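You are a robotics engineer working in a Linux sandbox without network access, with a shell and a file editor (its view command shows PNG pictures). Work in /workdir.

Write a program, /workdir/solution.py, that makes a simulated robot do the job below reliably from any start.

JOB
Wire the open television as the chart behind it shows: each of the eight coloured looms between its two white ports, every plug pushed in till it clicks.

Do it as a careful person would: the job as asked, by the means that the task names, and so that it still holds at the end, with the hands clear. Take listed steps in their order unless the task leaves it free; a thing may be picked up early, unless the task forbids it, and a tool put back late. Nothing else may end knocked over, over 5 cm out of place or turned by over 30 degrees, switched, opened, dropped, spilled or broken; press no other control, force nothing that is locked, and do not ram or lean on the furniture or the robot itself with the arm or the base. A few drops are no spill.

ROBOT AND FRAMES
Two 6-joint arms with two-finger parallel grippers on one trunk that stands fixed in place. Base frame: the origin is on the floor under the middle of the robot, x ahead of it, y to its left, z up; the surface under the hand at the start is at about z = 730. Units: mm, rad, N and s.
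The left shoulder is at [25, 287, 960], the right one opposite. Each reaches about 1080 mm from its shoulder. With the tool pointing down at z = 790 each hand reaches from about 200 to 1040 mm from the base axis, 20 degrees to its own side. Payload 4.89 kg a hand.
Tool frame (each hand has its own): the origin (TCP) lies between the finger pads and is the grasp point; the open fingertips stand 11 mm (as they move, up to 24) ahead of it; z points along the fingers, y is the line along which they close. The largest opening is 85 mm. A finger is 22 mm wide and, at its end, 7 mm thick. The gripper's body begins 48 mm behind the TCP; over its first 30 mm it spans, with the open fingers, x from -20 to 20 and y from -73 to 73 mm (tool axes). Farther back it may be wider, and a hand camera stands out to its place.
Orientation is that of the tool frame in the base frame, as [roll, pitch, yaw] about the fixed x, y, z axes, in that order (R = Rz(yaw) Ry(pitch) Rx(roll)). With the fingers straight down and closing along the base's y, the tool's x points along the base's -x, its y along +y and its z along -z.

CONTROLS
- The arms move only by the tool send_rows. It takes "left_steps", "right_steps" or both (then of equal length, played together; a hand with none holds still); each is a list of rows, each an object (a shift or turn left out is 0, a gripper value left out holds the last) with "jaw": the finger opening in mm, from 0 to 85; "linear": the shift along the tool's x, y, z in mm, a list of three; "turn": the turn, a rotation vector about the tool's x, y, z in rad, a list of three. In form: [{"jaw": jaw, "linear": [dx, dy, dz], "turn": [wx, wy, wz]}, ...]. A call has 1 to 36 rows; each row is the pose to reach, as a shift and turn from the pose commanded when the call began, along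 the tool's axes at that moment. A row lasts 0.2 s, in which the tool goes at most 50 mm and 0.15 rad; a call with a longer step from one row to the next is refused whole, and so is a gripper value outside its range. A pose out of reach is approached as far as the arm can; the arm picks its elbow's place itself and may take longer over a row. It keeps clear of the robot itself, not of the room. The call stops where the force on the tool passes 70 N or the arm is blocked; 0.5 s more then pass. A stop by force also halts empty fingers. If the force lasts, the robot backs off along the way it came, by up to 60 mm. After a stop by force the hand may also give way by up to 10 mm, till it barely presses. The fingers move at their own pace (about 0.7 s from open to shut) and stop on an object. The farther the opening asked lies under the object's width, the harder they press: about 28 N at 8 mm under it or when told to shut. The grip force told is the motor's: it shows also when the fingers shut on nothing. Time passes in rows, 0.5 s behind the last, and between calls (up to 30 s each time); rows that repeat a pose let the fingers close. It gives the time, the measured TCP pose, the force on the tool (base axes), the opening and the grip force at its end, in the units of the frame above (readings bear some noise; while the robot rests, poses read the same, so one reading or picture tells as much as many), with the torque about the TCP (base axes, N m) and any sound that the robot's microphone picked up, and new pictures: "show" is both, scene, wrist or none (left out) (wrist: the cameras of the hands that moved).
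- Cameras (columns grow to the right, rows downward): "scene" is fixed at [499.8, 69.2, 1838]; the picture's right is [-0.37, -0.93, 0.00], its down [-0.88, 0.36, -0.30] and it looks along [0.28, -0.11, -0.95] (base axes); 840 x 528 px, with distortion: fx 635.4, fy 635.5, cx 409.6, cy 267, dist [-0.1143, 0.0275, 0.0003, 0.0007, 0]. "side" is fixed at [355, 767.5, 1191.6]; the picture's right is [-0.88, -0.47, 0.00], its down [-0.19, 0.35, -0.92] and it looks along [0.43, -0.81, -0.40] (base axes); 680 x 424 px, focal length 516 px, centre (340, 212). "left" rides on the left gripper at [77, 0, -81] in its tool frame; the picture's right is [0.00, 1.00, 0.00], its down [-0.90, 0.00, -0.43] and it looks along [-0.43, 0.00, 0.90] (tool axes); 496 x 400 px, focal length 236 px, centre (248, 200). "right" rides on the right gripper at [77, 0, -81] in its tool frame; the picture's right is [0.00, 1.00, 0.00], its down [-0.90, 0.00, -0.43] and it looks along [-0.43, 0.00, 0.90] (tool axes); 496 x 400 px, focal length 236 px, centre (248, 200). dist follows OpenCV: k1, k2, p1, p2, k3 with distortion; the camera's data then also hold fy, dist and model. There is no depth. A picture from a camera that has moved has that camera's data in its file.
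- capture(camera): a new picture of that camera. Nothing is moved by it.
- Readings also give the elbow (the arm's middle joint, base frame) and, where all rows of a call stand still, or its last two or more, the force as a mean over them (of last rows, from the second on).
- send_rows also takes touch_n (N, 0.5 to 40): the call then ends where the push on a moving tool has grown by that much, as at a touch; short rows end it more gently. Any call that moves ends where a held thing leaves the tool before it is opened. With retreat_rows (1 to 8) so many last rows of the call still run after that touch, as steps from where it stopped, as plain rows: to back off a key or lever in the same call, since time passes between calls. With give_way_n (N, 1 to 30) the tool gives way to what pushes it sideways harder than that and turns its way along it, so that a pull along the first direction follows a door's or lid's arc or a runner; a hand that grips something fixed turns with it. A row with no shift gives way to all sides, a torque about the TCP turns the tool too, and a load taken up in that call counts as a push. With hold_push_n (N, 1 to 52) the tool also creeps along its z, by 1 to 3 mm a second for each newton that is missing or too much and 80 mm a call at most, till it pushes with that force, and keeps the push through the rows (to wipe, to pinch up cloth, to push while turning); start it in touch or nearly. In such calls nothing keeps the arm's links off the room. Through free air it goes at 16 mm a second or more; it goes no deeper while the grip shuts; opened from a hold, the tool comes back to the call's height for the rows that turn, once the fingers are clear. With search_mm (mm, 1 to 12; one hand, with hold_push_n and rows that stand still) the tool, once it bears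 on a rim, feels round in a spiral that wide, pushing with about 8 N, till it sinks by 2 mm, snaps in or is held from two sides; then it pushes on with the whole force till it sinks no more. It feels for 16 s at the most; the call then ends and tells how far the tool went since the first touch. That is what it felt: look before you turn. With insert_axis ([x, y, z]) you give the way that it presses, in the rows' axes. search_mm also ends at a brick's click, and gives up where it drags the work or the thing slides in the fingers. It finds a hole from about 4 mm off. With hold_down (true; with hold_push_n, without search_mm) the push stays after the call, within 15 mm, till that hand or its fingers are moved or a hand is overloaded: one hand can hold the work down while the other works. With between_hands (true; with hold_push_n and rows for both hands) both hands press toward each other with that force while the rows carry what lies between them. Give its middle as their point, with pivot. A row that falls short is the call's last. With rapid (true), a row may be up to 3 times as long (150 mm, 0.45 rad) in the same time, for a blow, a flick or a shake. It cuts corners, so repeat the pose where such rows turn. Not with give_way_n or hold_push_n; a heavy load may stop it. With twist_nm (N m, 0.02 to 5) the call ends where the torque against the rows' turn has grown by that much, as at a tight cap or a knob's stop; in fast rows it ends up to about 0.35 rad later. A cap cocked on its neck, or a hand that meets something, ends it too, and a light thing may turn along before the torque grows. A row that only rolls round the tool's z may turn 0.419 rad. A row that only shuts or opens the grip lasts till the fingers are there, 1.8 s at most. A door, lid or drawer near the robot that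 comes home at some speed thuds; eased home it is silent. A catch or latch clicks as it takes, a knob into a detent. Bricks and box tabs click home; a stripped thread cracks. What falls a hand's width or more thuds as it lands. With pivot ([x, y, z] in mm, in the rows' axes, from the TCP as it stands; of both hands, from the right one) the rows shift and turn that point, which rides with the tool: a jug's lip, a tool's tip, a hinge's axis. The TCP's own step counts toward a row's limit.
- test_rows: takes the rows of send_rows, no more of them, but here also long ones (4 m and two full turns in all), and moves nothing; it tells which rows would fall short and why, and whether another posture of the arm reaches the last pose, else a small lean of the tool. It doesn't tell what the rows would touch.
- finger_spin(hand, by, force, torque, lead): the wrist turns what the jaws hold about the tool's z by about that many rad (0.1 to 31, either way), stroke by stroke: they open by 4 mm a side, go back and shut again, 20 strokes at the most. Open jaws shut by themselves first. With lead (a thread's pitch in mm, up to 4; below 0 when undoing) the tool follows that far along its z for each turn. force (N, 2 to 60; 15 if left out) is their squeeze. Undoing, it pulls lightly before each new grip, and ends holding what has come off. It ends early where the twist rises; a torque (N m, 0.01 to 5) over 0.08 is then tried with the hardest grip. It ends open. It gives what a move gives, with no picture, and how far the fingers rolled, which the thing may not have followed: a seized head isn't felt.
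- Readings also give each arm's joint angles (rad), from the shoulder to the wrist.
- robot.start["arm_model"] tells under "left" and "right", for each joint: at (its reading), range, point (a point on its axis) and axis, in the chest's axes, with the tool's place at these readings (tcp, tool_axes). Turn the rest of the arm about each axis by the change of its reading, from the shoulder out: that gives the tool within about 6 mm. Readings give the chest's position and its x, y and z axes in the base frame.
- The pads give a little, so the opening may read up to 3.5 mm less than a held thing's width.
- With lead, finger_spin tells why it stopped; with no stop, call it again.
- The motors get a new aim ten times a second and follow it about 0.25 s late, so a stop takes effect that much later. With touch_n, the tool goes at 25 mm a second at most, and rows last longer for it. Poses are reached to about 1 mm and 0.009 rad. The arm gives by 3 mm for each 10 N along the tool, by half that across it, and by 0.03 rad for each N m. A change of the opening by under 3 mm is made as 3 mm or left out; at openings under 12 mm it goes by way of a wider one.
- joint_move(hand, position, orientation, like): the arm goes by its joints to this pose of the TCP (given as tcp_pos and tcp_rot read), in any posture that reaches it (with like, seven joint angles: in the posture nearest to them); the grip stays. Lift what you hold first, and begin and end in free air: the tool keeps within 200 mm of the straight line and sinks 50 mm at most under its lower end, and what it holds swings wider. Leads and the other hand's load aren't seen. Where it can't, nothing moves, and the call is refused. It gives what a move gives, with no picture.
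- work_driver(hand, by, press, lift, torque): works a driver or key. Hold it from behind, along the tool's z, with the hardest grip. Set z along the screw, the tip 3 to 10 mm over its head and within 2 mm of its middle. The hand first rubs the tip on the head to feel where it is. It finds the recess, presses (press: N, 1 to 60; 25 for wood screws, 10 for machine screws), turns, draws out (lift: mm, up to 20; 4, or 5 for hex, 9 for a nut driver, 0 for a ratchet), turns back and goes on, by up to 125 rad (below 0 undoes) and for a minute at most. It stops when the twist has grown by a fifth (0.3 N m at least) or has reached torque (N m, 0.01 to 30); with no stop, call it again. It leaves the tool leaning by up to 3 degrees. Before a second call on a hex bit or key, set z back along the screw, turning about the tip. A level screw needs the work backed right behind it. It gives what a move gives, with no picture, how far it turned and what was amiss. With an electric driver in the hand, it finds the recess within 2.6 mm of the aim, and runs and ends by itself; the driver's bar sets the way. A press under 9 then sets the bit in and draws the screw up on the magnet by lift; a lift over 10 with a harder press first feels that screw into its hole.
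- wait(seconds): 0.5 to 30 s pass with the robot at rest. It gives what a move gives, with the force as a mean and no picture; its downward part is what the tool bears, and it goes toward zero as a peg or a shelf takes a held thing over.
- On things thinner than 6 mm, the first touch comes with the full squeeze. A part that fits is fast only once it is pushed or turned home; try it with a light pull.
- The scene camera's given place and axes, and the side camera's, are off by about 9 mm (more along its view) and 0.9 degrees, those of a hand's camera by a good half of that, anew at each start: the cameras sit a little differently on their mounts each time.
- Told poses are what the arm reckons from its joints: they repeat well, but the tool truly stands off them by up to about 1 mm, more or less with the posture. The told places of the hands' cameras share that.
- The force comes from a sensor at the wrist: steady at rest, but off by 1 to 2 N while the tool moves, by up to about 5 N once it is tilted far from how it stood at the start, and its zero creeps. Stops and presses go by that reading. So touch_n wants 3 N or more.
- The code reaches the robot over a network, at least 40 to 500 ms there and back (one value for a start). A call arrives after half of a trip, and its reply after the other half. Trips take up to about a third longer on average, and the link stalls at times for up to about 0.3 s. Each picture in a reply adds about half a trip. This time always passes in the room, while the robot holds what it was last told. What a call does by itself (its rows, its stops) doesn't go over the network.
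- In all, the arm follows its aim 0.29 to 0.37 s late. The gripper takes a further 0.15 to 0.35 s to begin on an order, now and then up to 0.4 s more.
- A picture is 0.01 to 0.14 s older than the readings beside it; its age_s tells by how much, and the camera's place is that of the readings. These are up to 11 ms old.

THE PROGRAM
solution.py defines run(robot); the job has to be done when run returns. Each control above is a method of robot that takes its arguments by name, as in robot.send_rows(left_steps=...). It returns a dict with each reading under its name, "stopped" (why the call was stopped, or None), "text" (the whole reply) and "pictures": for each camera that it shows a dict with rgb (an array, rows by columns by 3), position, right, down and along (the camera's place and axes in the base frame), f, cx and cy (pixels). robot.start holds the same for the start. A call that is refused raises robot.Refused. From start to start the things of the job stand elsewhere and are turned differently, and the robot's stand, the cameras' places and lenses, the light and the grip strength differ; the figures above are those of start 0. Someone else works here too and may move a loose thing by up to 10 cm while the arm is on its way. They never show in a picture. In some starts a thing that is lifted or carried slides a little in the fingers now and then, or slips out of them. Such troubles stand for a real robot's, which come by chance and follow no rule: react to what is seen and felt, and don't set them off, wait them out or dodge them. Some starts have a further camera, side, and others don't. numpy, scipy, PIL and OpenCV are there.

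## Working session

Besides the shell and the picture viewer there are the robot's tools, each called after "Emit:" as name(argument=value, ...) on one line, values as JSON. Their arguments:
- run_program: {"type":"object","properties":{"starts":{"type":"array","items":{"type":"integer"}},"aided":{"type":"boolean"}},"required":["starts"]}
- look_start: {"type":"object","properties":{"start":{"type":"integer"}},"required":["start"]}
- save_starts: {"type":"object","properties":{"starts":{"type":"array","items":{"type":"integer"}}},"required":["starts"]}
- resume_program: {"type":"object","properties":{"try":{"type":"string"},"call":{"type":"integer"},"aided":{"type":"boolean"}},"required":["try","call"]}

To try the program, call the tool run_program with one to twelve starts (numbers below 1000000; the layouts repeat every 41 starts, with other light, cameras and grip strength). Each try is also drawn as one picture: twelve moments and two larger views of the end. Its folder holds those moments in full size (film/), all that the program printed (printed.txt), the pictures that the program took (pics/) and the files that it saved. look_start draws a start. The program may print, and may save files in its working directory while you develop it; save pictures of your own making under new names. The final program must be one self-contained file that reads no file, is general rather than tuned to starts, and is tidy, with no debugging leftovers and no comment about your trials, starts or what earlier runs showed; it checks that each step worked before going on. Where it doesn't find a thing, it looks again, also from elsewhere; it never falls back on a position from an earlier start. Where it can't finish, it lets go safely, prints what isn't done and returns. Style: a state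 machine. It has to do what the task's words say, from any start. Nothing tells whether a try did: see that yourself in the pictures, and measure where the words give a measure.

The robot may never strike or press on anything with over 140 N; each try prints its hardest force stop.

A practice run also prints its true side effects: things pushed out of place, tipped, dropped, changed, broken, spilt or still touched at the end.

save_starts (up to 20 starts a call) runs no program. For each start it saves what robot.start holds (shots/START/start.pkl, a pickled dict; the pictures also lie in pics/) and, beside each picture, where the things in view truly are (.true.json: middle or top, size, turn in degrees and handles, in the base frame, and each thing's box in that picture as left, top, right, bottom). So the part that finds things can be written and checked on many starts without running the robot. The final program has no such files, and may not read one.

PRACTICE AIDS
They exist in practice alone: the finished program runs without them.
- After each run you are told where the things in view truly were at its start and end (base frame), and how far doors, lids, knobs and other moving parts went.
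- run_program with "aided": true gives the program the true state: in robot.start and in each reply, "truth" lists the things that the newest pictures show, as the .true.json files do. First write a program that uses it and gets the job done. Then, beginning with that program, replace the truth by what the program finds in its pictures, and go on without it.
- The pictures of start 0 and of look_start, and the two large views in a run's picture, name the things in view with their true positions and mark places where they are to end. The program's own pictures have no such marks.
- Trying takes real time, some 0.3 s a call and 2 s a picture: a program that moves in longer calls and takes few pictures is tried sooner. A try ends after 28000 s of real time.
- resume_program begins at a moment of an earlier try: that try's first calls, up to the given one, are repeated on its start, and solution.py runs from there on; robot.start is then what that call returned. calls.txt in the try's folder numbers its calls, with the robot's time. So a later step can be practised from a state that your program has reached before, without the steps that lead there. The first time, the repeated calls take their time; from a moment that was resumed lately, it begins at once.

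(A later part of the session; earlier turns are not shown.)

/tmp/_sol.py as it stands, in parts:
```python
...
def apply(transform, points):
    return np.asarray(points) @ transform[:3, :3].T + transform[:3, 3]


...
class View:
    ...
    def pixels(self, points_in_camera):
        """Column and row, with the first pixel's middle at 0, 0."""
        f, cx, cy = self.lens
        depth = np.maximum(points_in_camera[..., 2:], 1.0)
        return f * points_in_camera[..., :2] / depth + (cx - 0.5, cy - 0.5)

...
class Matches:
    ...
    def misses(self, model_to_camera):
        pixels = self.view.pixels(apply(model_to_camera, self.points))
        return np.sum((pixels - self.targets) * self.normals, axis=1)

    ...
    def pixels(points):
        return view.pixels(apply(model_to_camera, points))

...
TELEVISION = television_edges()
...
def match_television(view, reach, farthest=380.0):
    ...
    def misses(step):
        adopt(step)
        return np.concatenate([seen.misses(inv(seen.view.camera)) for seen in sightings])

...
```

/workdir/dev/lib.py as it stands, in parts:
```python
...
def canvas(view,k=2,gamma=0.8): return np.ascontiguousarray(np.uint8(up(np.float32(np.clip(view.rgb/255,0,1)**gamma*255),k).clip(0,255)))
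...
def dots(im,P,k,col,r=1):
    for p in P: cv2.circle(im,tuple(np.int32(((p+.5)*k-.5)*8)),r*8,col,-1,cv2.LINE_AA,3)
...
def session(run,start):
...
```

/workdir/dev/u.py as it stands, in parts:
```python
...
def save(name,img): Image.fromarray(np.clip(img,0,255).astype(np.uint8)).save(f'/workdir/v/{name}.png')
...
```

```bash
cd /workdir/dev; cat parts/p8.py; cat calchk.py; cat caltest.py; cat lib.py
```

```text
# ---------------------------------------------------------------- planning

HOVER_SHORT, HOVER_HEIGHT = 12.0, 14.0
OVER_PLUGS, OVER_PARTS = 794.0, 816.0
HANG_BEHIND, LAY_DRAG = 80.0, 28.0
STRIP = -45.0
SHIFT_COST, TRANSFER_COST, NO_PROSPECT = 5.0, 3.0, 6.0


@dataclass
class Leg:
    """A stretch of a route, as frames of the piece that is held.  While the
    loom hangs free, the hand may tilt and turn as its arm needs."""
    frames: list
    hanging: bool = False


@dataclass
class Plan:
    """Carry a piece to a port, or, without a port, put it down elsewhere."""
    grip: Grip
    legs: list
    port: Port | None
    cost: float

    def tools(self, leg):
        hand = self.grip.hand
        return [hand.eased(self.grip.carrying(piece)) for piece in leg.frames]


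def hover(port):
    return shifted(port.seat(HOVER_SHORT), HOVER_HEIGHT * UP)


def at_height(piece, height):
    return frame((*piece[:2, 3], height), yaw_of(piece))


def sweep(start, goal, turn):
    """Frames from start to goal that turn by the given angle."""
    return [frame(start[:3, 3] + share * (goal - start)[:3, 3], yaw_of(start) + share * turn)
            for share in np.linspace(0, 1, int(abs(turn) / 0.7) + 2)]


def bending(anchor, piece):
    """The angle through which a cord turns from a seated plug to a piece."""
    chord = bearing_of((piece - anchor)[:2, 3] + 15 * heading(yaw_of(anchor))[:2])
    return wrap(chord - yaw_of(anchor) - np.pi) + wrap(yaw_of(piece) - chord)


def shortfall(distances, wanted):
    return float(np.maximum(1 - np.asarray(distances) / wanted, 0).max())


class Planner:
    """Finds the cheapest next step for one loom."""

    def __init__(self, layout, loom, hands, failures=()):
        self.layout, self.loom, self.hands, self.failures = layout, loom, hands, failures
        self.anchor = next(iter(layout.seats(loom)), None)
        self.covers = list(layout.covers(loom).values())
        self.room, self.cord_room = layout.room(loom)
        self.obstacles = Obstacles(layout)
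        self.lays_for, self.hardness, self.prospect = (
            lru_cache(None)(method) for method in (self.lays_for, self.hardness, self.prospect))

    def best(self, shifts_done=0, like=None):
        """With like, only grips by that grip's hand and near its piece count."""
        def usable(grips):
            grips = [grip for grip in grips if not like or distance(grip.piece, like.piece) < 30]
            for grip in grips:
                grip.cost += self.drawback(grip)
            return grips

        layout, plugs = self.layout, self.layout.loose(self.loom)
        hands = [like.hand] if like else self.hands
        grips = usable(grip for plug in plugs for grip in plug_grips(layout, plug, hands))
        plan = self.first_feasible(self.insertions(grips))
        surcharge = 2.0 * shifts_done
        if plan is None or plan.cost > TRANSFER_COST + surcharge:
            plan = self.first_feasible(self.transfers(grips, TRANSFER_COST + surcharge), plan)
        if plan is None or plan.cost > SHIFT_COST + surcharge:
            grips += usable(grip for plug in plugs for grip in end_grips(layout, plug, hands))
            grips += usable(cord_grips(layout, self.loom, hands))
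            plan = self.first_feasible(self.shifts(grips, SHIFT_COST + surcharge), plan)
        return plan

    def drawback(self, grip):
        """The cost of a grip that failed before, or that would draw most of
        the loom through under another."""
        failed = sum(0.6 + (norm(difference(old.tool, grip.tool) * (1, 1, 1, 60, 60, 60)) < 8)
                     for old in self.failures
                     if old.loom is grip.loom and distance(old.piece, grip.piece) < 15)
        under = sum(1 - min(1, norm((point - grip.piece[:3, 3])[:2]) / self.loom.span)
                    for point in self.covers)
        return 2.0 * failed + 2.5 * under

    def first_feasible(self, options, rival=None):
        """Options are a cost, a grip, a port and a function for the legs."""
        for cost, grip, port, legs in sorted(options, key=lambda option: option[0])[:400]:
            if cost >= (rival.cost if rival else np.inf):
                break
            plan = Plan(grip, legs(), port, cost)
            if self.feasible(plan):
                return plan
        return rival

    def feasible(self, plan):
        """Whether the arm can follow without unwinding or meeting anything."""
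        grip, hand = plan.grip, plan.grip.hand
        tools = [shifted(grip.tool, 10 * UP)]
        for leg in plan.legs:
            for tool in plan.tools(leg):
                turn = hand.coordinates(tool)[3] - hand.coordinates(tools[-1])[3]
                if not hand.reaches(tool, -70 if leg.hanging else 0):
                    return False
                if abs(turn) > 2.2 and not leg.hanging:
                    return False
                tools.append(tool)
        return Obstacles(self.layout, grip.plug).passes(hand, tools, grip.width)

    def insertions(self, grips):
        for grip, port in itertools.product(grips, self.layout.open_ports(self.loom)):
            places = port.seat(1.5), port.seat(HOVER_SHORT)
            cost = grip.cost + max(self.obstacles.cost(grip.hand, grip.carrying(place),
                                                       grip.width + RELEASE_PLAY)
                                   for place in places)
            if not grip.hand.reaches(grip.carrying(hover(port))) or cost == np.inf:
                continue
            if norm(difference(port.seat(2), grip.piece)[:3] / (4.5, 2, 2)) < 1:
                yield cost - 2, grip, port, list
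            elif self.anchor is not None:
                turn = bending(self.anchor, port.seat()) - bending(self.anchor, grip.piece)
                for extra, height, loop in ((0, OVER_PLUGS, 0), (0.2, OVER_PARTS, 0),
                                            (4, OVER_PARTS, -2 * np.pi * np.sign(turn))):
                    yield (cost + extra, grip, port,
                           partial(self.lead, grip, hover(port), turn + loop, height))
            else:
                cost += 2.5 * (max(map(self.hardness, self.loom.ports)) - self.hardness(port))
                for extra, end in self.lays_for(port):
                    yield cost + extra, grip, port, partial(self.lay, grip, end, hover(port))

    def hardness(self, port):
        """The cost of the easiest grip that serves a port.  The harder port
        is best done first, while the loom is free to lie anywhere."""
        def serves(hand, lean, ahead):
            tool = port.seat(1.5) @ finger_place(self.loom, lean, ahead, 0)
            return self.obstacles.cost(hand, tool, self.loom.width + RELEASE_PLAY) < np.inf

        return min((LEANS[lean] for hand, lean, ahead
                    in itertools.product(self.hands, LEANS, (False, True))
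                    if serves(hand, lean, ahead)), default=0)

    def prospect(self, x, y, yaw):
        """What it would cost to plug in the second plug from this place."""
        plug = Plug(self.loom, frame((x, y, floor_height(x, y) + PLUG_HALF), yaw), 1.0)
        planner = Planner(self.layout.supposing(plug), self.loom, self.hands)
        grips = list(plug_grips(planner.layout, plug, self.hands))
        plan = planner.first_feasible(planner.insertions(grips))
        return min(plan.cost, NO_PROSPECT - 1) if plan else NO_PROSPECT

    def transfers(self, grips, cost):
        """Lay a free loom on the pan, where either hand can take it."""
        if self.anchor is not None:
            return
        for x, y, yaw in itertools.product((-60, -35), np.arange(-180, 181, 30),
                                           (LEFTWARD, RIGHTWARD)):
            goal = frame((x, y, PAN + PLUG_HALF + 1), yaw)
            extra = (self.landing_cost(goal, 0.97 * self.loom.span)
                     + self.resting_cost(goal) + 0.002 * abs(y))
            for grip in grips if extra < 3 else ():
                if grip.hand.reaches(grip.carrying(goal)):
                    legs = partial(self.lay, grip, shifted(goal, 15 * UP), goal)
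                    yield cost + extra + grip.cost, grip, None, legs

    def shifts(self, grips, cost):
        """Draw a piece a short way, to where its plug will lie free."""
        for grip in sorted(grips, key=lambda grip: grip.cost)[:8]:
            for extra, goal in self.resting_places(grip, grip.piece, (35, 60, 90, 120))[:12]:
                turn = wrap(yaw_of(goal) - yaw_of(grip.piece))
                height = max(grip.piece[2, 3], goal[2, 3]) + 22
                legs = partial(self.lead, grip, goal, turn, height)
                yield cost + extra + grip.cost, grip, None, legs

    def resting_places(self, grip, start, ways):
        """Where a held piece could be put down, with costs, cheapest first."""
        places = []
        ends = [inv(grip.piece) @ plug.frame for plug in self.layout.loose(self.loom)]
        end = min(ends, key=lambda end: norm(end[:2, 3]), default=frame((30, 0, 0)))
        if grip.plug or norm(end[:2, 3]) > 0.6 * self.loom.span:
            end = np.eye(4)
        rest = (PLUG_HALF if grip.plug else CORD / 2) + 1.5
        for way, angle, turn in itertools.product(ways, np.arange(0, 6.2, 0.52),
                                                  (0, 0.6, -0.6, 1.2, -1.2)):
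            x, y, _ = start[:3, 3] + way * heading(angle)
            goal = frame((x, y, floor_height(x, y) + rest), yaw_of(start) + turn)
            backward = max(0.0, -np.cos(angle - yaw_of(start)))
            cost = (self.resting_cost(goal @ end) + 0.5 * self.resting_cost(goal) + 0.8 * abs(turn)
                    + way * (0.004 + 0.02 * backward) + 2 * (goal[2, 3] < start[2, 3] - 25))
            if self.anchor is not None:
                if not 0.3 < distance(goal @ end, self.anchor) / self.loom.span < 0.85:
                    continue
                port, = self.layout.open_ports(self.loom)
                cost += 0.6 * abs(bending(self.anchor, port.seat()) - bending(self.anchor, goal))
            if self.room[self.layout.cells(goal[:3, 3])] > 12:
                places.append((cost, goal))
        places.sort(key=lambda place: place[0])
        return self.looking_ahead(places, end) if self.anchor is not None else places

    def looking_ahead(self, places, end):
        """Add to the costs of resting places that of going on from there."""
        weighed, least = [], np.inf
        for rank, (cost, goal) in enumerate(places):
            if rank < 25 and cost < least:
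                plug = goal @ end
                cost += self.prospect(*np.round(plug[:2, 3]), round(yaw_of(plug), 1))
                least = min(least, cost)
            else:
                cost += NO_PROSPECT
            weighed.append((cost, goal))
        return sorted(weighed, key=lambda place: place[0])

    def resting_cost(self, plug):
        """How badly a plug would lie here for being taken up again."""
        x, y, _ = plug[:3, 3]
        cells = self.layout.cells(apply(plug, [(-12, 0, 0), (4, 0, 0)]))
        half = self.loom.width / 2
        remote = 0 if within(PAN_AREA, x, y) else max(0, abs(y) - 350) + max(0, x - 60)
        return (5 * shortfall(self.room[cells], half + 25) + 0.03 * remote
                + 2.5 * shortfall(self.cord_room[cells], half + 12))

    def landing_cost(self, end, length, turn=0.0):
        """How well a loom lands that is laid in a line behind this frame, if
        its far plug comes to rest that far behind.  A turn of the near plug
        swings the far one aside."""
        def behind(length, aside=0.0):
            return end @ frame((-length, aside, 0))

        touch = behind(0.97 * self.loom.span + LAY_DRAG)
        if not within(PAN_AREA, *touch[:2, 3], -5):
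            return np.inf
        line = self.layout.cells([behind(way)[:3, 3] for way in np.arange(30, length, 8)])
        near_plug = self.layout.cells([behind(length - way, 8 * turn)[:3, 3]
                                       for way in (25, 35, 45)])
        landings = [behind(length + along, 12 * turn - 3 + aside) @ frame(yaw=np.pi + turn / 4)
                    for along in (-5, 5) for aside in (-6, 6)]
        return (max(map(self.resting_cost, landings))
                + 5 * shortfall(self.room[self.layout.cells(touch[:3, 3])], 20)
                + 1.5 * shortfall(self.room[line], 8)
                + 0.8 * shortfall(self.cord_room[near_plug], 6))

    def lays_for(self, port):
        """The best frames at which to end laying a loom toward a port.  The
        turn into the port bends the cord, which draws the far plug nearer."""
        options, span = [], self.loom.span
        for turn, short, beyond in itertools.product(
                np.arange(-1.75, 1.76, 0.07), (24, 36, 48), (0, 25)):
            end = frame(port.seat(short)[:3, 3] + 22 * UP, port.inward + turn)
            end = end @ frame((beyond, 0, 0))
            x, y, _ = apply(inv(end), port.seat()[:3, 3])
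            chord = span * (1 - 0.075 * turn ** 2)
            length = min(np.sqrt(chord ** 2 - y ** 2) - x, span)
            cost = 0.25 * abs(turn) + 0.008 * (short - 24) + 0.02 * beyond
            options.append((cost + self.landing_cost(end, length, turn), end))
        return sorted(options, key=lambda option: option[0])[:8]

    def lead(self, grip, goal, turn, height):
        """A low route for an end whose loom stays on the floor."""
        across = sweep(at_height(grip.piece, height), at_height(goal, height), turn)
        return [Leg([shifted(grip.piece, 12 * UP), *across, goal])]

    def lay(self, grip, end, goal):
        """Peel the loom off the floor, carry it hanging over the strip, and
        lay it down in a line behind the end frame."""
        span, start = self.loom.span, grip.piece
        drop = span - 28
        others = [plug for plug in self.layout.loose(self.loom) if plug is not grip.plug]
        tail = (others[0].frame if others else start @ frame((-span, 0, 0)))[:3, 3]
        stretch = norm((start[:3, 3] - tail)[:2])
        way = heading(bearing_of(start[:3, 3] - tail))

        def arc(foot, way, yaw, length, share):
            reach = length - (length - HANG_BEHIND) * share ** 2
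            return frame(foot + reach * way + drop * share * UP, yaw)

        lift = [shifted(start, 12 * UP)]
        lift += [arc(tail, way, yaw_of(start), max(stretch, HANG_BEHIND), share)
                 for share in (0.35, 0.7, 1)]
        foot = end @ frame((-0.97 * span - LAY_DRAG, 0, 0))
        foot = at_height(foot, PAN + PLUG_HALF)[:3, 3]
        down = [arc(foot, end[:3, 0], yaw_of(end), 0.97 * span + LAY_DRAG, share)
                for share in (1.1, 0.85, 0.6, 0.35)]
        height = OVER_PARTS + drop
        hub = frame((STRIP, np.clip(start[1, 3], -230, 230), height), yaw_of(start))
        travel = [at_height(lift[-1], height), hub, at_height(down[0], height)]
        turn = wrap(yaw_of(goal) - yaw_of(end))
        finish = sweep(end, at_height(goal, end[2, 3]), turn) + [goal]
        return [Leg(lift, True), Leg(travel, True), Leg(down + finish)]


import sys; from lib import *
H,view=session(int(sys.argv[1]),int(sys.argv[2]))
for n in range(int(sys.argv[3]),int(sys.argv[3])+10):
    v=view(n); m=match_television(v,1.5); s0=m.share_met(inv(v.camera))
    m=register(v,[3]*3+[0.01]*3,(3,2,1.5,1.5)); print(n,v.hand.side,m.sought,round(s0,2),round(m.share_met(inv(v.camera)),2),(difference(np.eye(4),v.correction)*(1,1,1,57,57,57)).round(2))
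for h in H.values(): print(h.base_to_tv[:3,3], np.degrees(yaw_of(h.base_to_tv)), h.mount[:3,3], h.gain)
from calrep import *
rng=np.random.default_rng(int(sys.argv[2]) if len(sys.argv)>2 else 0); amp=float(sys.argv[1])
for run in (11,13,15):
  for d in sorted(glob.glob(f'/workdir/runs/{run:03d}_*')):
    st=int(d.split('start')[1]); H0,_=session(run,st); P0=inv(H0['left'].base_to_tv)
    H,view=fresh(run,st); hands=list(H.values())
    for h in hands: h.mount=h.told_mount=h.told_mount@nudge(amp*rng.normal(size=6)*(3.5,3.5,5.5,.007,.007,.007))
    place,share=find_boards(view(1),SEARCH_AREA,np.radians(np.arange(-20,21,2)))
    for h in hands: h.base_to_tv=inv(place)
    t=time.time(); sh=calibrate(hands,[view(n) for n in range(2,12)]); P=inv(hands[0].base_to_tv)
    print(st,'fb',(place-P)[:2,3].round(),P[:2,3].round(1),round(np.degrees(yaw_of(P)),2),'sh %.2f t %.0f'%(sh,time.time()-t),*[np.abs(difference(H0[s].mount,H[s].mount)*(1,1,1,57,57,57)).max().round(2) for s in H],flush=True)
import glob,sys,time
from u import *
src=''.join(open(f).read() for f in sorted(glob.glob('/workdir/dev/parts/p*.py')))
open('/tmp/_sol.py','w').write(src)
exec(compile(src,'/tmp/_sol.py','exec'))
np.set_printoptions(suppress=True,precision=3,linewidth=170)
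class Fake:
    def __init__(s,n): s.start=load(n)
def oldview(hand,run,n):
    c=pk(run,n); r=c['rot']
    return View(hand,np.float32(c['rgb']),(c['f'],c['cx'],c['cy']),frame(c['tcp'],r[2],r[1],r[0]),c['jaw'])
def canvas(view,k=2,gamma=0.8): return np.ascontiguousarray(np.uint8(up(np.float32(np.clip(view.rgb/255,0,1)**gamma*255),k).clip(0,255)))
def line(im,a,b,k,col): cv2.line(im,tuple(np.int32(((np.array(a)+.5)*k-.5)*8)),tuple(np.int32(((np.array(b)+.5)*k-.5)*8)),col,1,cv2.LINE_AA,3)
def wire(im,view,C,k,col=(255,255,0)):
    P=view.project(C)
    if (apply(inv(view.camera),C)[:,2]<10).any(): return
    for i in range(8):
        for b in (1,2,4):
            if not i&b: line(im,P[i],P[i|b],k,col)
def dots(im,P,k,col,r=1):
    for p in P: cv2.circle(im,tuple(np.int32(((p+.5)*k-.5)*8)),r*8,col,-1,cv2.LINE_AA,3)
def outline(im,mask,k,col):
    cs,_=cv2.findContours(up(np.uint8(mask>0),k,cv2.INTER_NEAREST),cv2.RETR_LIST,cv2.CHAIN_APPROX_NONE); cv2.drawContours(im,cs,-1,col,1)
def session(run,start):
    d=glob.glob(f'/workdir/runs/{run:03d}_start{start}')[0]
    rb=Fake(start%41 if start%41<40 else 0); H={s:Hand(rb,s) for s in ('left','right')}
    b,c=pickle.load(open(d+'/cal.pkl','rb'))
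    for h,(m,g) in zip(H.values(),c): h.base_to_tv=b; h.mount=m; h.gain=g; h.robot=rb
    def view(n):
        f=glob.glob(d+'/v%03d*.pkl'%n)[0]; p=pickle.load(open(f,'rb'))
        return View(H[p['side']],np.float32(p['rgb']),p['lens'],p['tool'],p['jaw'])
    if run==9:
        balance_white(H['left'],[view(n) for n in range(2,7)]); balance_white(H['right'],[view(n) for n in range(13,18)])
    return H,view
PAL=np.array([(0,220,0),(150,0,255),(130,70,20),(255,255,0),(255,0,0),(255,140,0),(255,160,220),(0,80,255),(40,40,40)],np.uint8)
LM={l.name:l for l in LOOMS}
def crop(view,loom,plug,size=300,txt='',mm=26,held=False):
    c=view.project(plug[:3,3]); h=int(mm*view.lens[0]/apply(inv(view.camera),plug[:3,3])[2]); k=size/(2*h)
    M=np.c_[np.eye(2)*k,size/2-c*k]; im=cv2.warpAffine(np.uint8((view.rgb/255)**.8*255),M,(size,size),flags=cv2.INTER_CUBIC)
    e,vis=plug_edges(loom,apply(inv(plug),view.camera[:3,3]),True)
    for p in view.project(apply(plug,e.points[vis])): cv2.circle(im,tuple(np.int32((M@[*p,1])*8)),8,(255,255,255),-1,cv2.LINE_AA,3)
    im=flip(im)
    for i,t in enumerate(txt.split('\n')): im=label(im,t,(3,14+15*i),s=0.42)
    return im
def rpy(T): return np.degrees(Rotation.from_matrix(T[:3,:3]).as_euler('ZYX'))
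def showmap(L,k=1,sl=np.s_[:,:]):
    im=np.zeros(L.labels.shape+(3,),np.uint8)+np.where(L.bare,70,30)[...,None].astype(np.uint8)
    im[L.labels==UNSEEN]//=2
    for i in range(8): im[L.labels==i]=PAL[i]
    im=np.ascontiguousarray(up(im,k,cv2.INTER_NEAREST))
    px=lambda P:((np.asarray(P)[...,:2]-L.points[0,0,:2])/CELL)[...,::-1]
    for l,c in L.cords.items():
        q=px(c)
        for a,b in zip(q[::4],q[2::4]): line(im,a,b,k,(255,255,255))
    for l in LOOMS:
        for e in L.ends(l):
            w=l.width/2; q=px(apply(e,[(-12.5,-w,0),(5.5,-w,0),(16,0,0),(5.5,w,0),(-12.5,w,0),(-12.5,-w,0)]))
            for a,b in zip(q,q[1:]): line(im,a,b,k,(255,255,255))
    return flip(im)
```

```bash
cd /workdir/dev; python calchk.py 20 56 2; python calchk.py 20 56 12; cat calrep.py; head -12 ../runs/020_start56/log.txt
```

```text
2 left 240 0.74 0.85 [-0.82  0.58 -0.31  0.13  0.15  0.01]
3 left 223 0.86 0.86 [ 0.05  0.86 -0.12  0.23  0.02  0.04]
4 left 276 0.72 0.87 [ 0.14 -0.09  0.07  0.15 -0.06 -0.01]
5 left 87 0.71 0.87 [-0.53 -0.27 -0.46 -0.09 -0.    0.1 ]
6 left 190 0.73 0.93 [-0.7   1.19  0.11  0.2   0.21  0.05]
7 right 227 0.63 0.76 [ 0.15 -1.79 -0.7  -0.15  0.02  0.01]
8 right 217 0.58 0.81 [ 1.87 -1.94  2.04 -0.26 -0.76 -0.18]
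9 right 262 0.47 0.53 [ 0.24  0.05 -0.25 -0.19 -0.07 -0.07]
10 right 114 0.32 0.74 [ 0.79  0.68 -1.16  0.18 -0.42 -0.03]
11 right 225 0.6 0.8 [-0.09 -1.19  0.03 -0.24 -0.07 -0.11]
[-834.107  114.354   -0.   ] 0.04456172860435829 [ 79.028  -2.064 -81.526] [1.2   1.114 1.107]
[-834.107  114.354   -0.   ] 0.04456172860435829 [ 72.57    5.269 -84.   ] [0.809 0.776 0.787]
12 left 221 0.87 0.89 [-0.82  0.91 -0.05  0.11  0.21  0.02]
13 left 208 0.88 0.86 [ 0.    1.13 -0.02  0.29  0.03  0.04]
14 left 294 0.8 0.85 [ 0.2  -0.08 -0.09  0.08 -0.11 -0.02]
15 left 105 0.8 0.88 [-0.83 -0.61 -0.54 -0.2   0.17  0.13]
16 left 232 0.93 0.9 [-0.39  1.19  0.16  0.24  0.25  0.06]
17 right 214 0.7 0.79 [ 0.26  0.64 -1.05  0.32 -0.07 -0.03]
18 right 192 0.55 0.73 [ 1.87 -1.52  1.51 -0.2  -0.53 -0.17]
19 right 275 0.5 0.59 [-0.04 -0.01 -0.31 -0.19  0.01 -0.09]
20 right 111 0.5 0.75 [-0.09  0.67 -0.91  0.14 -0.01 -0.08]
21 right 238 0.74 0.88 [-0.48 -1.5   1.09 -0.42  0.09 -0.15]
[-834.107  114.354   -0.   ] 0.04456172860435829 [ 79.028  -2.064 -81.526] [1.2   1.114 1.107]
[-834.107  114.354   -0.   ] 0.04456172860435829 [ 72.57    5.269 -84.   ] [0.809 0.776 0.787]
from lib import *
def fresh(run,st):
    d=f'/workdir/runs/{run:03d}_start{st}'
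    rb=Fake(st%41); H={s:Hand(rb,s) for s in ('left','right')}
    import json
    for s,h in H.items():
        j=json.load(open(d+f'/pics/000_{s}.json'))
    def view(n):
        p=pickle.load(open(glob.glob(d+'/v%03d*.pkl'%n)[0],'rb'))
        return View(H[p['side']],np.float32(p['rgb']),p['lens'],p['tool'],p['jaw'])
    return H,view
if __name__=='__main__':
    run,st=int(sys.argv[1]),int(sys.argv[2]); H,view=fresh(run,st); hands=list(H.values())
    place,share=find_boards(view(1),SEARCH_AREA,np.radians(np.arange(-20,21,2))); print(place[:2,3],np.degrees(yaw_of(place)),share)
    for h in hands: h.base_to_tv=inv(place)
    S=[]
    for n in range(2,12):
        v=view(n); m,sh=register_widely(v); c=difference(np.eye(4),v.correction)*(1,1,1,57,57,57); S.append(m); miss=calibrate(hands,S); P=inv(hands[0].base_to_tv)
        print(n,m.sought,round(sh,2),c.round(1),'miss',round(miss,2),P[:2,3].round(1),round(np.degrees(yaw_of(P)),2),(difference(v.hand.told_mount,v.hand.mount)*(1,1,1,57,57,57)).round(1))
[0 0s] FIND_SET 0 
[3 4s]     view 1 l [ 660.   20. 1030.]
[3 4s] CALIBRATE 0 
[26 50s]     miss 0.58
[26 50s] !! 26:CALIBRATE>CALIBRATE()
[26 50s] CALIBRATE 0 
[50 114s]     miss 0.59
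[50 114s] SURVEY 0 ['right', 'pan', 'left']
[52 125s]     view 22 r [  21. -400.  880.]
[54 129s]     view 23 r [  20. -289.  880.]
[56 133s]     view 24 r [ -1.  -1. 889.]
[59 142s]     view 25 l [ 20. 412. 878.]
```

```bash
cd /workdir/dev; cat > calvis.py <<'E'
import sys; from lib import *
H,view=session(int(sys.argv[1]),int(sys.argv[2]))
ims=[]
for n in map(int,sys.argv[3:]):
    v=view(n); m=match_television(v,1.5); k=2
    im=canvas(v,k,1.0); P=v.pixels(apply(inv(v.camera),m.points)); e=m.misses(inv(v.camera))
    dots(im,P[np.abs(e)<0.8],k,(0,255,0)); dots(im,P[np.abs(e)>=0.8],k,(255,0,0))
    cam=v.camera; sight=cam[:3,3]-TELEVISION.points
    print(n,v.lens,m.sought,len(m.points))
    ims.append(im)
from PIL import Image
Image.fromarray(np.hstack(ims)).save('/workdir/v/cv.png')
E
python calvis.py 20 56 19 18; cat ../runs/020_start56/pics/000_right.json | head -60
```

```text
19 (235.9, 248.0, 200.0) 275 221
18 (235.9, 248.0, 200.0) 202 170
{"position": [421.1, -331.5, 1124.5], "right": [-0.002, 1.0, 0.0015], "down": [0.9023, 0.0011, 0.431], "along": [0.4309, 0.0023, -0.9023], "f": 235.9, "cx": 248.0, "cy": 200.0, "age_s": 0.038}
```

View /workdir/v/cv.png

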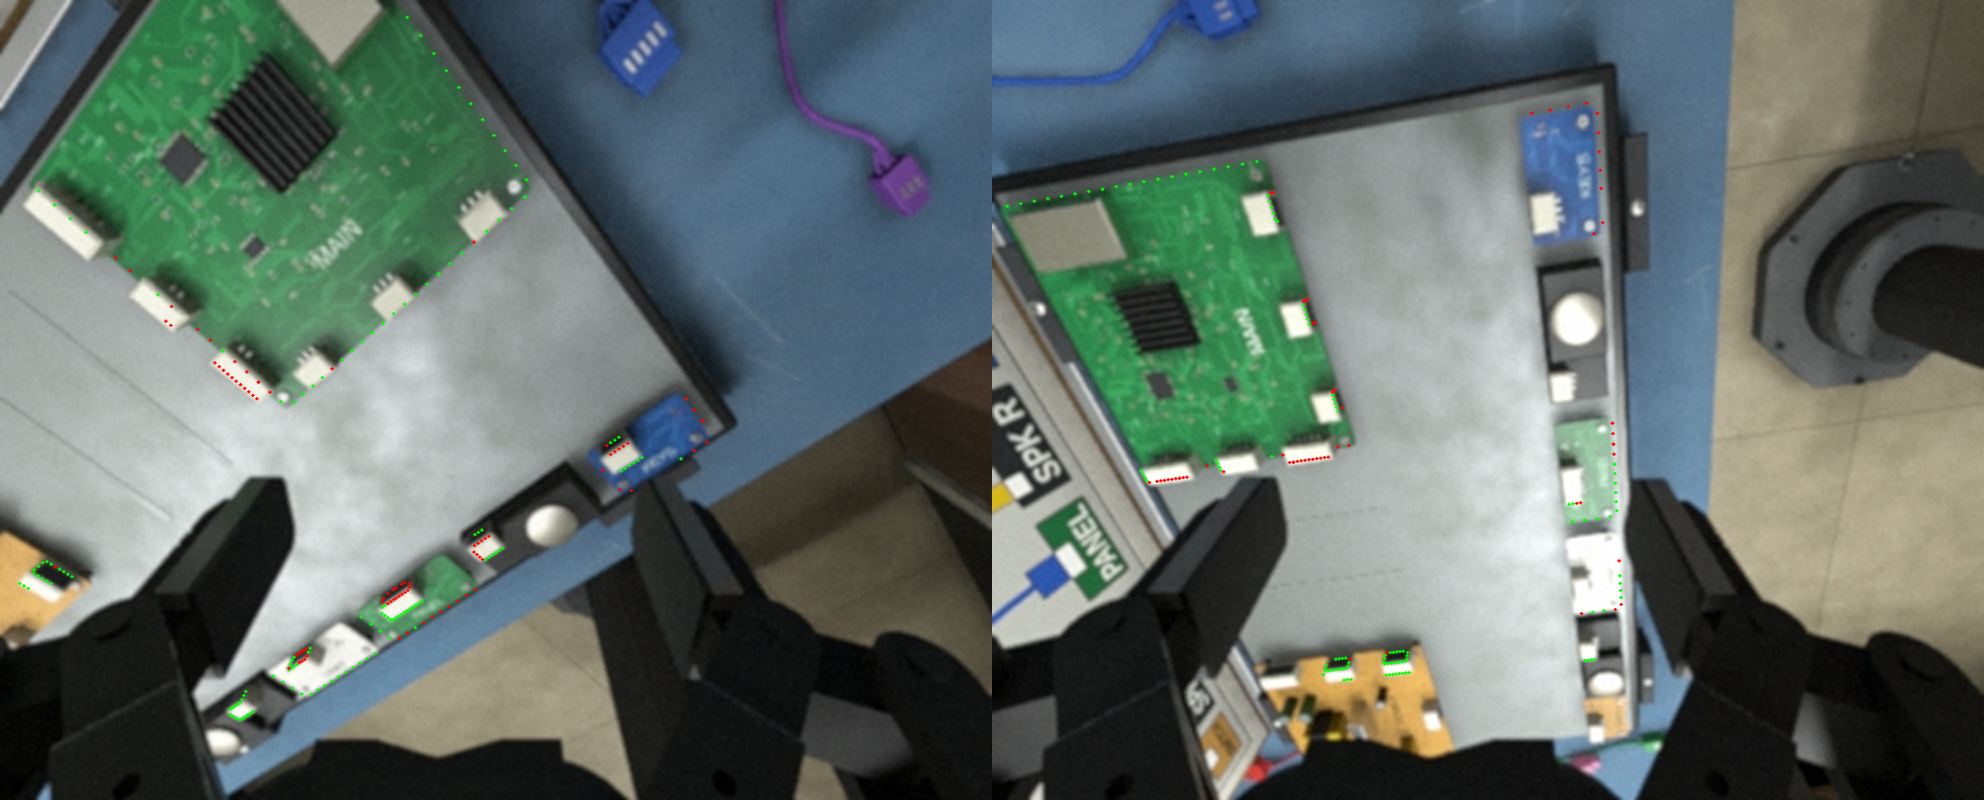

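```bash
cd /workdir/dev; cat lg.sh; grep -n -E "plan |register|held|INSERT|touch_|hold_|!!" ../runs/020_start56/log.txt | grep -v "touch9\|touch6 \|touch4 " | cut -c1-210 | head -150
```

```text
#!/bin/bash
# lg.sh run start a b
awk -F'[][ ]' -v a=$3 -v b=$4 '$2>=a && $2<=b' /workdir/runs/$(printf %03d $1)_start$2/log.txt | sed -e 's/  */ /g' -e 's/\[ /[/g' -e 's/ \]/]/g' | cut -c1-${5:-200}
5:[26 50s] !! 26:CALIBRATE>CALIBRATE()
16:[61 145s]     plan pink l plug [ 86.5 357.2 735. ][16.5 -0.  -0. ] tool[ 17. -10.   0.] jaw30 b0.62 gc0.2 -> POWER lay62 c0.3
21:[65 154s]     plan pink l plug [ 86.6 356.9 734.2][17.3 -2.6 -0. ] tool[17. -7. -0.] jaw30 b0.54 gc0.2 -> POWER lay62 c0.3
28:[70 167s]     held 0.5 [ 0.19 -0.27  0.09  0.16 -0.32 -0.33] 0.32 TRUE d[-0.2  0.8  0.7] yaw17.0 tilt90
29:[70 167s]     held 3 [ 0.36 -0.2  -0.14  0.99 -0.65 -0.22] 0.31 TRUE d[-0.4  0.6  0.9] yaw17.0 tilt90
36:[74 189s]     held 0.5 [ 0.35  0.04 -0.26 -0.01  0.63  0.02] 0.66 TRUE d[0.1 0.6 0.6] yaw89.0 tilt87
37:[74 189s]     held 3 [ 1.55  0.11 -2.09  0.76 -0.28  0.4 ] 0.61 TRUE d[ 0.2 -0.6  2.4] yaw89.0 tilt87
38:[74 189s]     register [-0.96  0.44 -0.24  0.07  0.04 -0.03] 119 0.91
41:[76 193s] INSERT 0 
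52:[87 224s]     plan pink r plug [-39.5 -92.  765. ][-121.6   -0.     0. ] tool[58. -0.  0.] jaw30 b0.70 gc0.0 -> LIGHT lay-122 c0.0
57:[92 236s]     plan pink r plug [-39.1 -91.5 763.8][-121.8    0.7    0. ] tool[58.  1.  0.] jaw30 b0.62 gc0.0 -> LIGHT lay-122 c0.0
64:[97 246s]     held 0.5 [ 0.05  0.46  0.26 -0.12  0.53 -0.13] 0.45 TRUE d[-0.3 -1.2  0.9] yaw238.0 tilt90
65:[97 246s]     held 3 [ 0.52  0.36  1.21 -2.2   0.99  0.48] 0.49 TRUE d[-0.  -0.8 -0. ] yaw238.0 tilt90
70:[99 254s]     held 0.5 [ 0.22  0.05  0.39 -0.14  0.21 -0.13] 0.68 TRUE d[-0.5 -0.2  0.8] yaw180.0 tilt91
71:[99 254s]     held 3 [ 0.8  -0.09  1.59 -0.93  0.68  0.38] 0.71 TRUE d[ 0.1 -0.3 -0.3] yaw180.0 tilt91
72:[99 254s]     register [ 0.58 -0.23 -0.94  0.1  -0.07  0.16] 65 0.78
75:[101 258s] INSERT 1 
84:[106 269s]     plan green l plug [103. 314. 735.][6.6 0.  0. ] tool[-173.    0.    0.] jaw26 b0.70 gc0.0 -> SPK L lay92 c0.4
89:[112 284s]     plan green l plug [103.1 313.9 734.4][6.1 0.7 0. ] tool[-174.    1.    0.] jaw26 b0.62 gc0.2 -> SPK L lay92 c0.6
96:[117 297s]     held 0.5 [-0.12  0.    0.31  0.08  0.09 -0.02] 0.35 
97:[117 297s]     held 3 [ 1.27  0.15  2.31  0.6  -0.69 -0.28] 0.38 
101:[122 330s] !! INJECTED DROP [-68.  93. 816.] 0.0
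102:[122 330s] !! 122:CARRY>RELEASE(green)
114:[137 366s]     plan green r plug [ -49.3 -138.6  765. ][-99.3  -0.    0. ] tool[-99.   0.   0.] jaw26 b0.70 gc0.0 -> MAIN lay-88 c1.0
119:[142 378s]     plan green r plug [ -51.3 -139.3  763.5][-101.4   -0.8    0. ] tool[-101.    1.    0.] jaw26 b0.54 gc0.0 -> MAIN lay-88 c1.0
126:[147 391s]     held 0.5 [ 0.39  0.87  0.21 -0.11 -0.32  0.23] 0.44 
127:[147 391s]     held 3 [ 1.67  0.82 -0.75 -1.17 -3.55  0.07] 0.44 
131:[152 418s] !! INJECTED DROP [-22. -55. 890.] 0.0
132:[152 418s] !! 152:CARRY>RELEASE(green)
144:[166 448s]     plan green l plug [-27.5 171.2 765. ][94.1 -0.  -0. ] tool[-86.  -0.   0.] jaw26 b0.70 gc0.0 -> SPK L lay92 c0.4
149:[171 460s]     plan green l plug [-27.  171.1 766.2][102.5  13.9   0. ] tool[-77.  14.  -0.] jaw26 b0.70 gc0.0 -> SPK L lay92 c0.9
156:[176 473s]     held 0.5 [0.08 0.21 0.31 0.04 0.86 0.82] 0.63 
157:[176 473s]     held 3 [0.87 0.31 1.85 0.46 2.45 0.71] 0.64 
165:[181 505s]     held 0.5 [-0.08 -0.11  0.39 -0.12  0.63 -0.38] 0.68 
166:[181 505s]     held 3 [ 0.7  -0.07  2.02 -0.21  2.62 -0.49] 0.7 
167:[181 505s]     register [ 0.    0.3  -0.29  0.05  0.   -0.07] 53 0.89
170:[183 509s] INSERT 2 
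179:[189 527s]     plan green r plug [ -44.3 -124.6  765. ][-109.5    0.     0. ] tool[-109.   -0.    0.] jaw26 b0.70 gc0.0 -> MAIN lay-109 c0.0
184:[193 534s]     plan green r plug [ -45.9 -125.6  765. ][-108.2    8.6    0. ] tool[-108.   -9.    0.] jaw26 b0.70 gc0.0 -> MAIN lay-108 c0.0
191:[198 544s]     held 0.5 [ 0.31  0.74  0.22 -0.16 -0.2  -0.07] 0.44 
192:[198 544s]     held 3 [ 0.27  0.73 -1.97 -1.03  6.   -0.09] 0.35 
197:[200 552s]     held 0.5 [-0.    0.   -0.08  0.07  0.82 -0.19] 0.19 
198:[200 552s]     held 3 [-0.57 -0.    0.46  0.98  3.84 -0.1 ] 0.26 
199:[200 552s]     register [ 0.04 -0.27 -0.44 -0.06  0.12 -0.08] 47 0.74
202:[202 555s] INSERT 3 
204:[204 565s]     r 3 hold_22 searc2.5 [  -5.  -103.1  793.2] [0.4 0.4 0. ] F [-2.2 -1.3  2.4] jaw 12.8 snap it sank and bears again, or is held from two sides ouch: [7.0, 1.5, -0.1]
212:[208 571s]     plan purple r plug [  69.3 -309.2  735. ][ 8.6  0.  -0. ] tool[-171.    0.    0.] jaw26 b0.70 gc0.0 -> KEYS lay-104 c1.1
217:[213 581s]     plan purple r plug [  69.6 -309.4  733.6][8.3 1.8 0. ] tool[-172.    2.   -6.] jaw26 b0.47 gc0.4 -> KEYS lay-104 c1.6
224:[218 592s]     held 0.5 [-0.35  0.67  0.3  -0.26  0.2   0.32] 0.45 
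225:[218 592s]     held 3 [ 0.92  0.73  2.53 -2.84  0.03  0.15] 0.52 
233:[223 620s]     held 0.5 [ 0.04  0.    0.28 -0.6   0.51  0.3 ] 0.62 
234:[223 620s]     held 3 [ 0.26 -0.04  1.08 -2.93  2.46  0.16] 0.66 
235:[223 620s]     register [ 0.46 -0.18 -0.21  0.15 -0.28 -0.06] 50 0.78
238:[225 624s] INSERT 4 
240:[227 634s]     r 3 hold_22 searc2.5 [ -81.9 -175.3  794.9] [-0.3 -0.  -0.5] F [ 1.9 -0.2  0. ] jaw 13.1 snap it sank and bears again, or is held from two sides ch: [-7.1, -0.3, -1.7]
250:[235 648s]     plan purple r plug [-19.9 -40.7 765. ][99.6  0.   0. ] tool[100.  -0.   0.] jaw26 b0.47 gc0.5 -> MAIN lay100 c0.5
255:[239 655s]     plan purple r plug [-18.  -44.8 766.2][86.8 13.1  0. ] tool[ 87. -13.   0.] jaw26 b0.70 gc0.1 -> MAIN lay87 c0.1
262:[244 667s]     held 0.5 [-0.16 -0.7  -0.04  0.02  0.48 -0.01] 0.65 
263:[244 667s]     held 3 [-1.75 -0.58  1.8  -1.01  1.75 -0.21] 0.67 
268:[246 676s]     held 0.5 [-0.09 -0.   -0.1  -0.02  0.44 -0.1 ] 0.35 
269:[246 676s]     held 3 [-0.14 -0.04 -0.03 -0.02  0.91 -0.11] 0.35 
270:[246 676s]     register [ 0.22 -0.22  0.08 -0.15 -0.21 -0.06] 53 0.81
273:[248 680s] INSERT 5 
282:[253 691s]     plan brown l plug [ 28.  532.7 735. ][38.9  0.  -0. ] tool[-141.    0.    0.] jaw30 b0.70 gc0.0 -> SWITCH lay96 c1.7
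287:[258 704s]     plan brown l plug [ 28.1 532.1 734.8][37.9  1.4 -0. ] tool[-142.    1.    0.] jaw30 b0.62 gc0.0 -> SWITCH lay96 c1.7
294:[263 714s]     held 0.5 [-0.05  0.04 -0.16 -0.27  0.5   0.32] 0.73 TRUE d[-0.4  0.8  0.4] yaw38.0 tilt90
295:[263 714s]     held 3 [-0.36 -0.   -0.42 -1.18  1.7   0.51] 0.7 TRUE d[-0.1  1.   0.6] yaw38.0 tilt90
302:[267 737s]     held 0.5 [-0.16  0.01 -0.03 -0.04  0.73 -0.36] 0.69 TRUE d[-0.7  0.5  0.8] yaw179.0 tilt92
303:[267 737s]     held 3 [-0.35 -0.01 -0.06 -0.1   2.24 -0.36] 0.68 TRUE d[-0.9  0.5  0.8] yaw179.0 tilt92
304:[267 737s]     register [-0.18  0.44 -0.33  0.05 -0.04 -0.01] 31 0.87
307:[269 741s] INSERT 6 
318:[280 769s]     plan brown l cord [-16.6 118.  762. ][-62.   0.   0.] tool[-62.  -0.   0.] jaw13 b0.00 gc0.5 -> [-47. 136. -62.] lay-62 c6.9
322:[284 778s]     plan brown l cord [-16.4 116.5 762. ][-60.5   0.    0. ] tool[-61.  -0.   0.] jaw13 b0.00 gc0.5 -> [-46. 135. -61.] lay-61 c6.9
330:[289 793s] !! 289:shift(brown)
338:[294 805s]     plan brown l plug [-31.9  78.6 765. ][-88.4  -0.    0. ] tool[-88.   0.   0.] jaw30 b0.47 gc0.5 -> POWER lay-88 c0.5
343:[299 818s]     plan brown l plug [-32.3  78.1 764.8][-88.5  -0.4   0. ] tool[-89.   0.   0.] jaw30 b0.39 gc0.8 -> POWER lay-89 c0.8
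350:[304 828s]     held 0.5 [ 0.01 -0.05 -0.1  -0.13 -0.15 -0.5 ] 0.52 TRUE d[ 0.2 -0.1  0.3] yaw-88.0 tilt90
351:[304 828s]     held 3 [ 1.3  -0.1  -1.54 -0.55 -1.03 -0.3 ] 0.51 TRUE d[0.2 1.2 1.7] yaw-88.0 tilt90
356:[306 835s]     held 0.5 [ 0.06 -0.16 -0.11 -0.05  1.04  0.01] 0.42 TRUE d[0.  1.  0.5] yaw0.0 tilt89
357:[306 835s]     held 3 [ 1.69 -0.19 -1.85 -0.26  1.51 -0.08] 0.39 TRUE d[-1.6  1.   2.2] yaw0.0 tilt89
358:[306 835s]     register [-0.24  0.45 -0.   -0.11  0.03  0.04] 26 1.0
361:[308 839s] INSERT 7 
370:[314 857s]     plan yellow r plug [ 161.7 -440.6  735. ][23.5 -0.   0. ] tool[-155.  -10.   12.] jaw20 b0.22 gc4.9 -> SPK R lay-148 c5.1
375:[318 867s]     plan yellow r plug [ 160.6 -441.3  734.1][22.  -0.1  0. ] tool[-156.  -10.   12.] jaw18 b0.10 gc13.4 -> SPK R lay-148 c13.5
382:[323 881s]     held 0.5 [ 0.05  0.63  0.15  0.17 -0.19  0.68] 0.39 
383:[323 881s]     held 3 [ 1.97  0.66  3.75 -1.47 -7.52  1.06] 0.49 
391:[328 907s]     held 0.5 [ 0.15  0.01 -0.02 -0.39 -0.22  0.02] 0.62 
392:[328 907s]     held 3 [-0.62  0.12 -1.15 -3.95  2.73  0.46] 0.63 
393:[328 907s]     register [ 0.89  0.02 -0.78 -0.08 -0.22  0.09] 60 0.85
396:[330 911s] INSERT 8 
398:[332 933s]     r 3 hold_22 searc2.5 [-76.1 -96.2 799.8] [-0.4 -7.8  1.3] F [ 7.7 -1.3  8.5] jaw 12.8   uch: [-3.2, -0.9, 0.5]
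402:[335 938s] !! 335:INSERT>ALIGN(yellow)
405:[336 938s]     held 0.5 [-0.93 -0.01  0.33 -0.4   0.25 -0.6 ] 0.43 
406:[336 938s]     held 3 [-1.33 -0.17  0.17 -3.78 -1.95 -0.42] 0.63 
407:[336 938s]     register [ 0.92 -0.05 -0.76 -0.03 -0.2  -0.01] 59 0.92
410:[338 942s] INSERT 8 
412:[340 973s]     r 3 hold_26 searc4 [-167.5  -93.8  826.9] [ -0.  -16.3  -7.7] F [ 0.6 -1.1  0. ] jaw 12.8   ch: [-85.3, 0.1, 23.2]
415:[342 979s] !! 342:INSERT>ALIGN(yellow)
418:[343 979s]     held 0.5 [ 0.16  0.   -0.04  0.01  0.03  0.04] 0.03 
419:[343 979s]     held 3 [ 0.54  0.   -0.64 -0.01  3.57  0.  ] 0.02 
420:[343 979s]     register [ 0.74 -0.16 -0.95  0.02 -0.17  0.02] 57 0.91
423:[345 983s] INSERT 8 
426:[348 1010s]     r 3 hold_34 searc4 [-81.7 -93.  795.2] [ -2.1 -12.   -7.8] F [7.4 3.5 0.3] jaw 13.1   ouch: [2.1, 1.2, -1.2]
430:[351 1015s] !! 351:INSERT>PUT_DOWN(yellow)
442:[360 1032s] !! 360:PLAN>SURVEY(yellow)
449:[367 1048s]     plan yellow r plug [ -34.9 -127.9  765. ][98.2  0.   0. ] tool[-82.   0.   0.] jaw26 b0.70 gc0.0 -> SPK R lay-148 c0.1
454:[372 1061s]     plan yellow r plug [ -34.5 -129.4  765.4][95.3  6.2 -0. ] tool[-85.   6.   0.] jaw26 b0.00 gc5.0 -> SPK R lay-148 c5.1
460:[376 1073s] !! 376:GRASP>TURN_OVER(yellow)
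470:[381 1088s]     plan yellow r plug [  8.1 -58.1 765. ][117.2   0.    0. ] tool[-63.   0.   0.] jaw26 b0.70 gc0.0 -> SPK R lay-148 c0.1
475:[385 1095s]     plan yellow r cord [-19.  -58.1 762. ][30.9  0.   0. ] tool[ 8. 17.  0.] jaw22 b0.00 gc2.9 -> [ -1. -28.  31.] lay31 c8.1
483:[390 1114s] !! 390:shift(yellow)
491:[394 1120s]     plan yellow r plug [-38.5 -51.4 765. ][59.6 -0.   0. ] tool[-120.   -0.    0.] jaw26 b0.47 gc0.5 -> SPK R lay-148 c0.7
496:[398 1129s]     plan yellow r plug [-42.8 -49.3 766.1][56.6  4.9  0. ] tool[-123.    5.    0.] jaw26 b0.00 gc5.4 -> SPK R lay-148 c5.5
502:[402 1143s] !! 402:GRASP>TURN_OVER(yellow)
512:[407 1156s]     plan yellow r plug [  2.4 -36.8 765. ][30.8  0.   0. ] tool[-147.  -10.   12.] jaw26 b0.20 gc6.7 -> SPK R lay-148 c6.9
517:[411 1166s]     plan yellow r cord [  6.6 -62.  762. ][102.2   0.    0. ] tool[125.  -0.   0.] jaw25 b0.00 gc1.3 -> [ 59. -32. 102.] lay102 c8.5
524:[416 1189s] !! 416:GRASP>SURVEY(yellow)
529:[418 1193s]     plan yellow r plug [ -6.  -38.7 765. ][29.2 -0.   0. ] tool[-150.  -10.    6.] jaw18 b0.41 gc3.2 -> SPK R lay-148 c3.3
534:[422 1204s]     plan yellow r plug [ -9.4 -36.7 766.8][29.7 -2.5 -0. ] tool[-150.  -32.    0.] jaw26 b0.00 gc6.5 -> SPK R lay-148 c6.7
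540:[426 1217s] !! 426:GRASP>TURN_OVER(yellow)
550:[431 1232s]     plan yellow r plug [-10.6 -42.1 765. ][34.9 -0.  -0. ] tool[-145.  -10.    0.] jaw26 b0.52 gc2.0 -> SPK R lay-148 c2.1
555:[435 1242s]     plan yellow r plug [-14.2 -40.6 767. ][30.9  5.4  0. ] tool[-149.    5.   -0.] jaw26 b0.31 gc6.2 -> SPK R lay-148 c6.3
561:[439 1255s] !! 439:GRASP>TURN_OVER(yellow)
571:[444 1269s]     plan yellow r plug [ 23.9 -27.1 765. ][31. -0. -0.] tool[-151.   19.    6.] jaw26 b0.41 gc2.5 -> SPK R lay-148 c2.7
576:[448 1280s]     plan yellow r plug [ 21.6 -26.8 768.9][11.7 12.4  0. ] tool[ 12. -12.   0.] jaw20 b0.39 gc6.2 -> MAIN lay-100 c7.5
584:[454 1300s] !! 454:GRASP>SURVEY(yellow)
589:[456 1302s]     plan yellow r plug [ 23.1 -27.5 765. ][17.3 -0.   0. ] tool[ 15. -10. -12.] jaw26 b0.30 gc5.0 -> MAIN lay-100 c6.7
594:[460 1309s]     plan yellow r ends [ 22.8 -27.6 768.5][13.  0.  0.] tool[103.  -0.   0.] jaw34 b0.03 gc2.7 -> [ 58. -28.  13.] lay13 c9.8
602:[465 1329s] !! 465:shift(yellow)
610:[469 1336s]     plan yellow r plug [ 51.5 -33.  765. ][ 8.8 -0.  -0. ] tool[ 9.  0. -0.] jaw26 b0.70 gc0.0 -> MAIN lay-100 c1.7
615:[473 1343s]     plan yellow r plug [ 50.7 -33.4 768.2][-0.2 10.7  0. ] tool[180.  -8.   0.] jaw26 b0.18 gc5.8 -> SPK R lay-148 c5.9
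624:[480 1365s] !! 480:GRASP>SURVEY(yellow)
629:[483 1372s]     plan yellow r plug [ 50.7 -33.8 765. ][13. -0.  0.] tool[13.  0.  0.] jaw26 b0.70 gc1.2 -> MAIN lay-100 c2.9
634:[487 1378s]     plan yellow r plug [ 50.2 -33.8 768.1][-1.4  9.8 -0. ] tool[179. -20.   0.] jaw26 b0.13 gc7.7 -> SPK R lay-148 c7.8
642:[493 1399s] !! 493:GRASP>SURVEY(yellow)
647:[496 1406s]     plan yellow r plug [ 50.3 -33.  765. ][ 6. -0.  0.] tool[6. 0. 0.] jaw26 b0.70 gc2.4 -> MAIN lay-100 c4.1
652:[500 1413s]     plan yellow r plug [ 49.5 -33.2 767.6][-0.6 10.   0. ] tool[ -1. -10.   0.] jaw26 b0.39 gc7.4 -> MAIN lay-100 c9.0
660:[506 1430s] !! 506:GRASP>SURVEY(yellow)
665:[508 1432s]     plan yellow r plug [ 50.7 -34.  765. ][ 1.4 -0.   0. ] tool[1. 0. 0.] jaw26 b0.70 gc3.6 -> MAIN lay-100 c5.3
670:[512 1440s]     plan yellow r plug [ 49.2 -33.6 767.8][-1.4  9.5 -0. ] tool[-1.  0.  0.] jaw26 b0.20 gc8.8 -> MAIN lay-100 c10.6
678:[518 1456s] !! 518:GRASP>SURVEY(yellow)
683:[520 1458s]     plan yellow r plug [ 51.3 -33.7 765. ][0.8 0.  0. ] tool[ 1. 10.  0.] jaw26 b0.52 gc5.0 -> MAIN lay-100 c6.8
688:[524 1466s]     plan yellow r plug [ 49.1 -33.7 768. ][-0.5  9.6  0. ] tool[-0.  9.  0.] jaw26 b0.19 gc10.6 -> MAIN lay-100 c12.3
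696:[530 1483s] !! 530:GRASP>SURVEY(yellow)
701:[532 1485s]     plan yellow r plug [ 50.  -33.9 765. ][ 1.3 -0.  -0. ] tool[ 1. 19.  0.] jaw26 b0.36 gc7.4 -> MAIN lay-100 c9.1
706:[536 1493s]     plan yellow r cord [ 36.9 -54.5 762. ][100.7   0.    0. ] tool[101. -46.  -0.] jaw13 b0.00 gc3.1 -> [ 37. -20. 101.] lay101 c12.3
714:[542 1513s] !! 542:GRASP>SURVEY(yellow)
719:[544 1517s]     plan yellow r plug [ 45.2 -32.3 765. ][-1. -0.  0.] tool[179.  -0.   0.] jaw26 b0.70 gc6.0 -> SPK R lay-148 c6.1
724:[549 1529s]     plan yellow r plug [ 43.1 -31.9 766.6][ 0.4 -0.9  0. ] tool[ 0. -9. -0.] jaw26 b0.38 gc11.2 -> MAIN lay-100 c12.6
733:[556 1552s] !! 556:GRASP>SURVEY(yellow)
```

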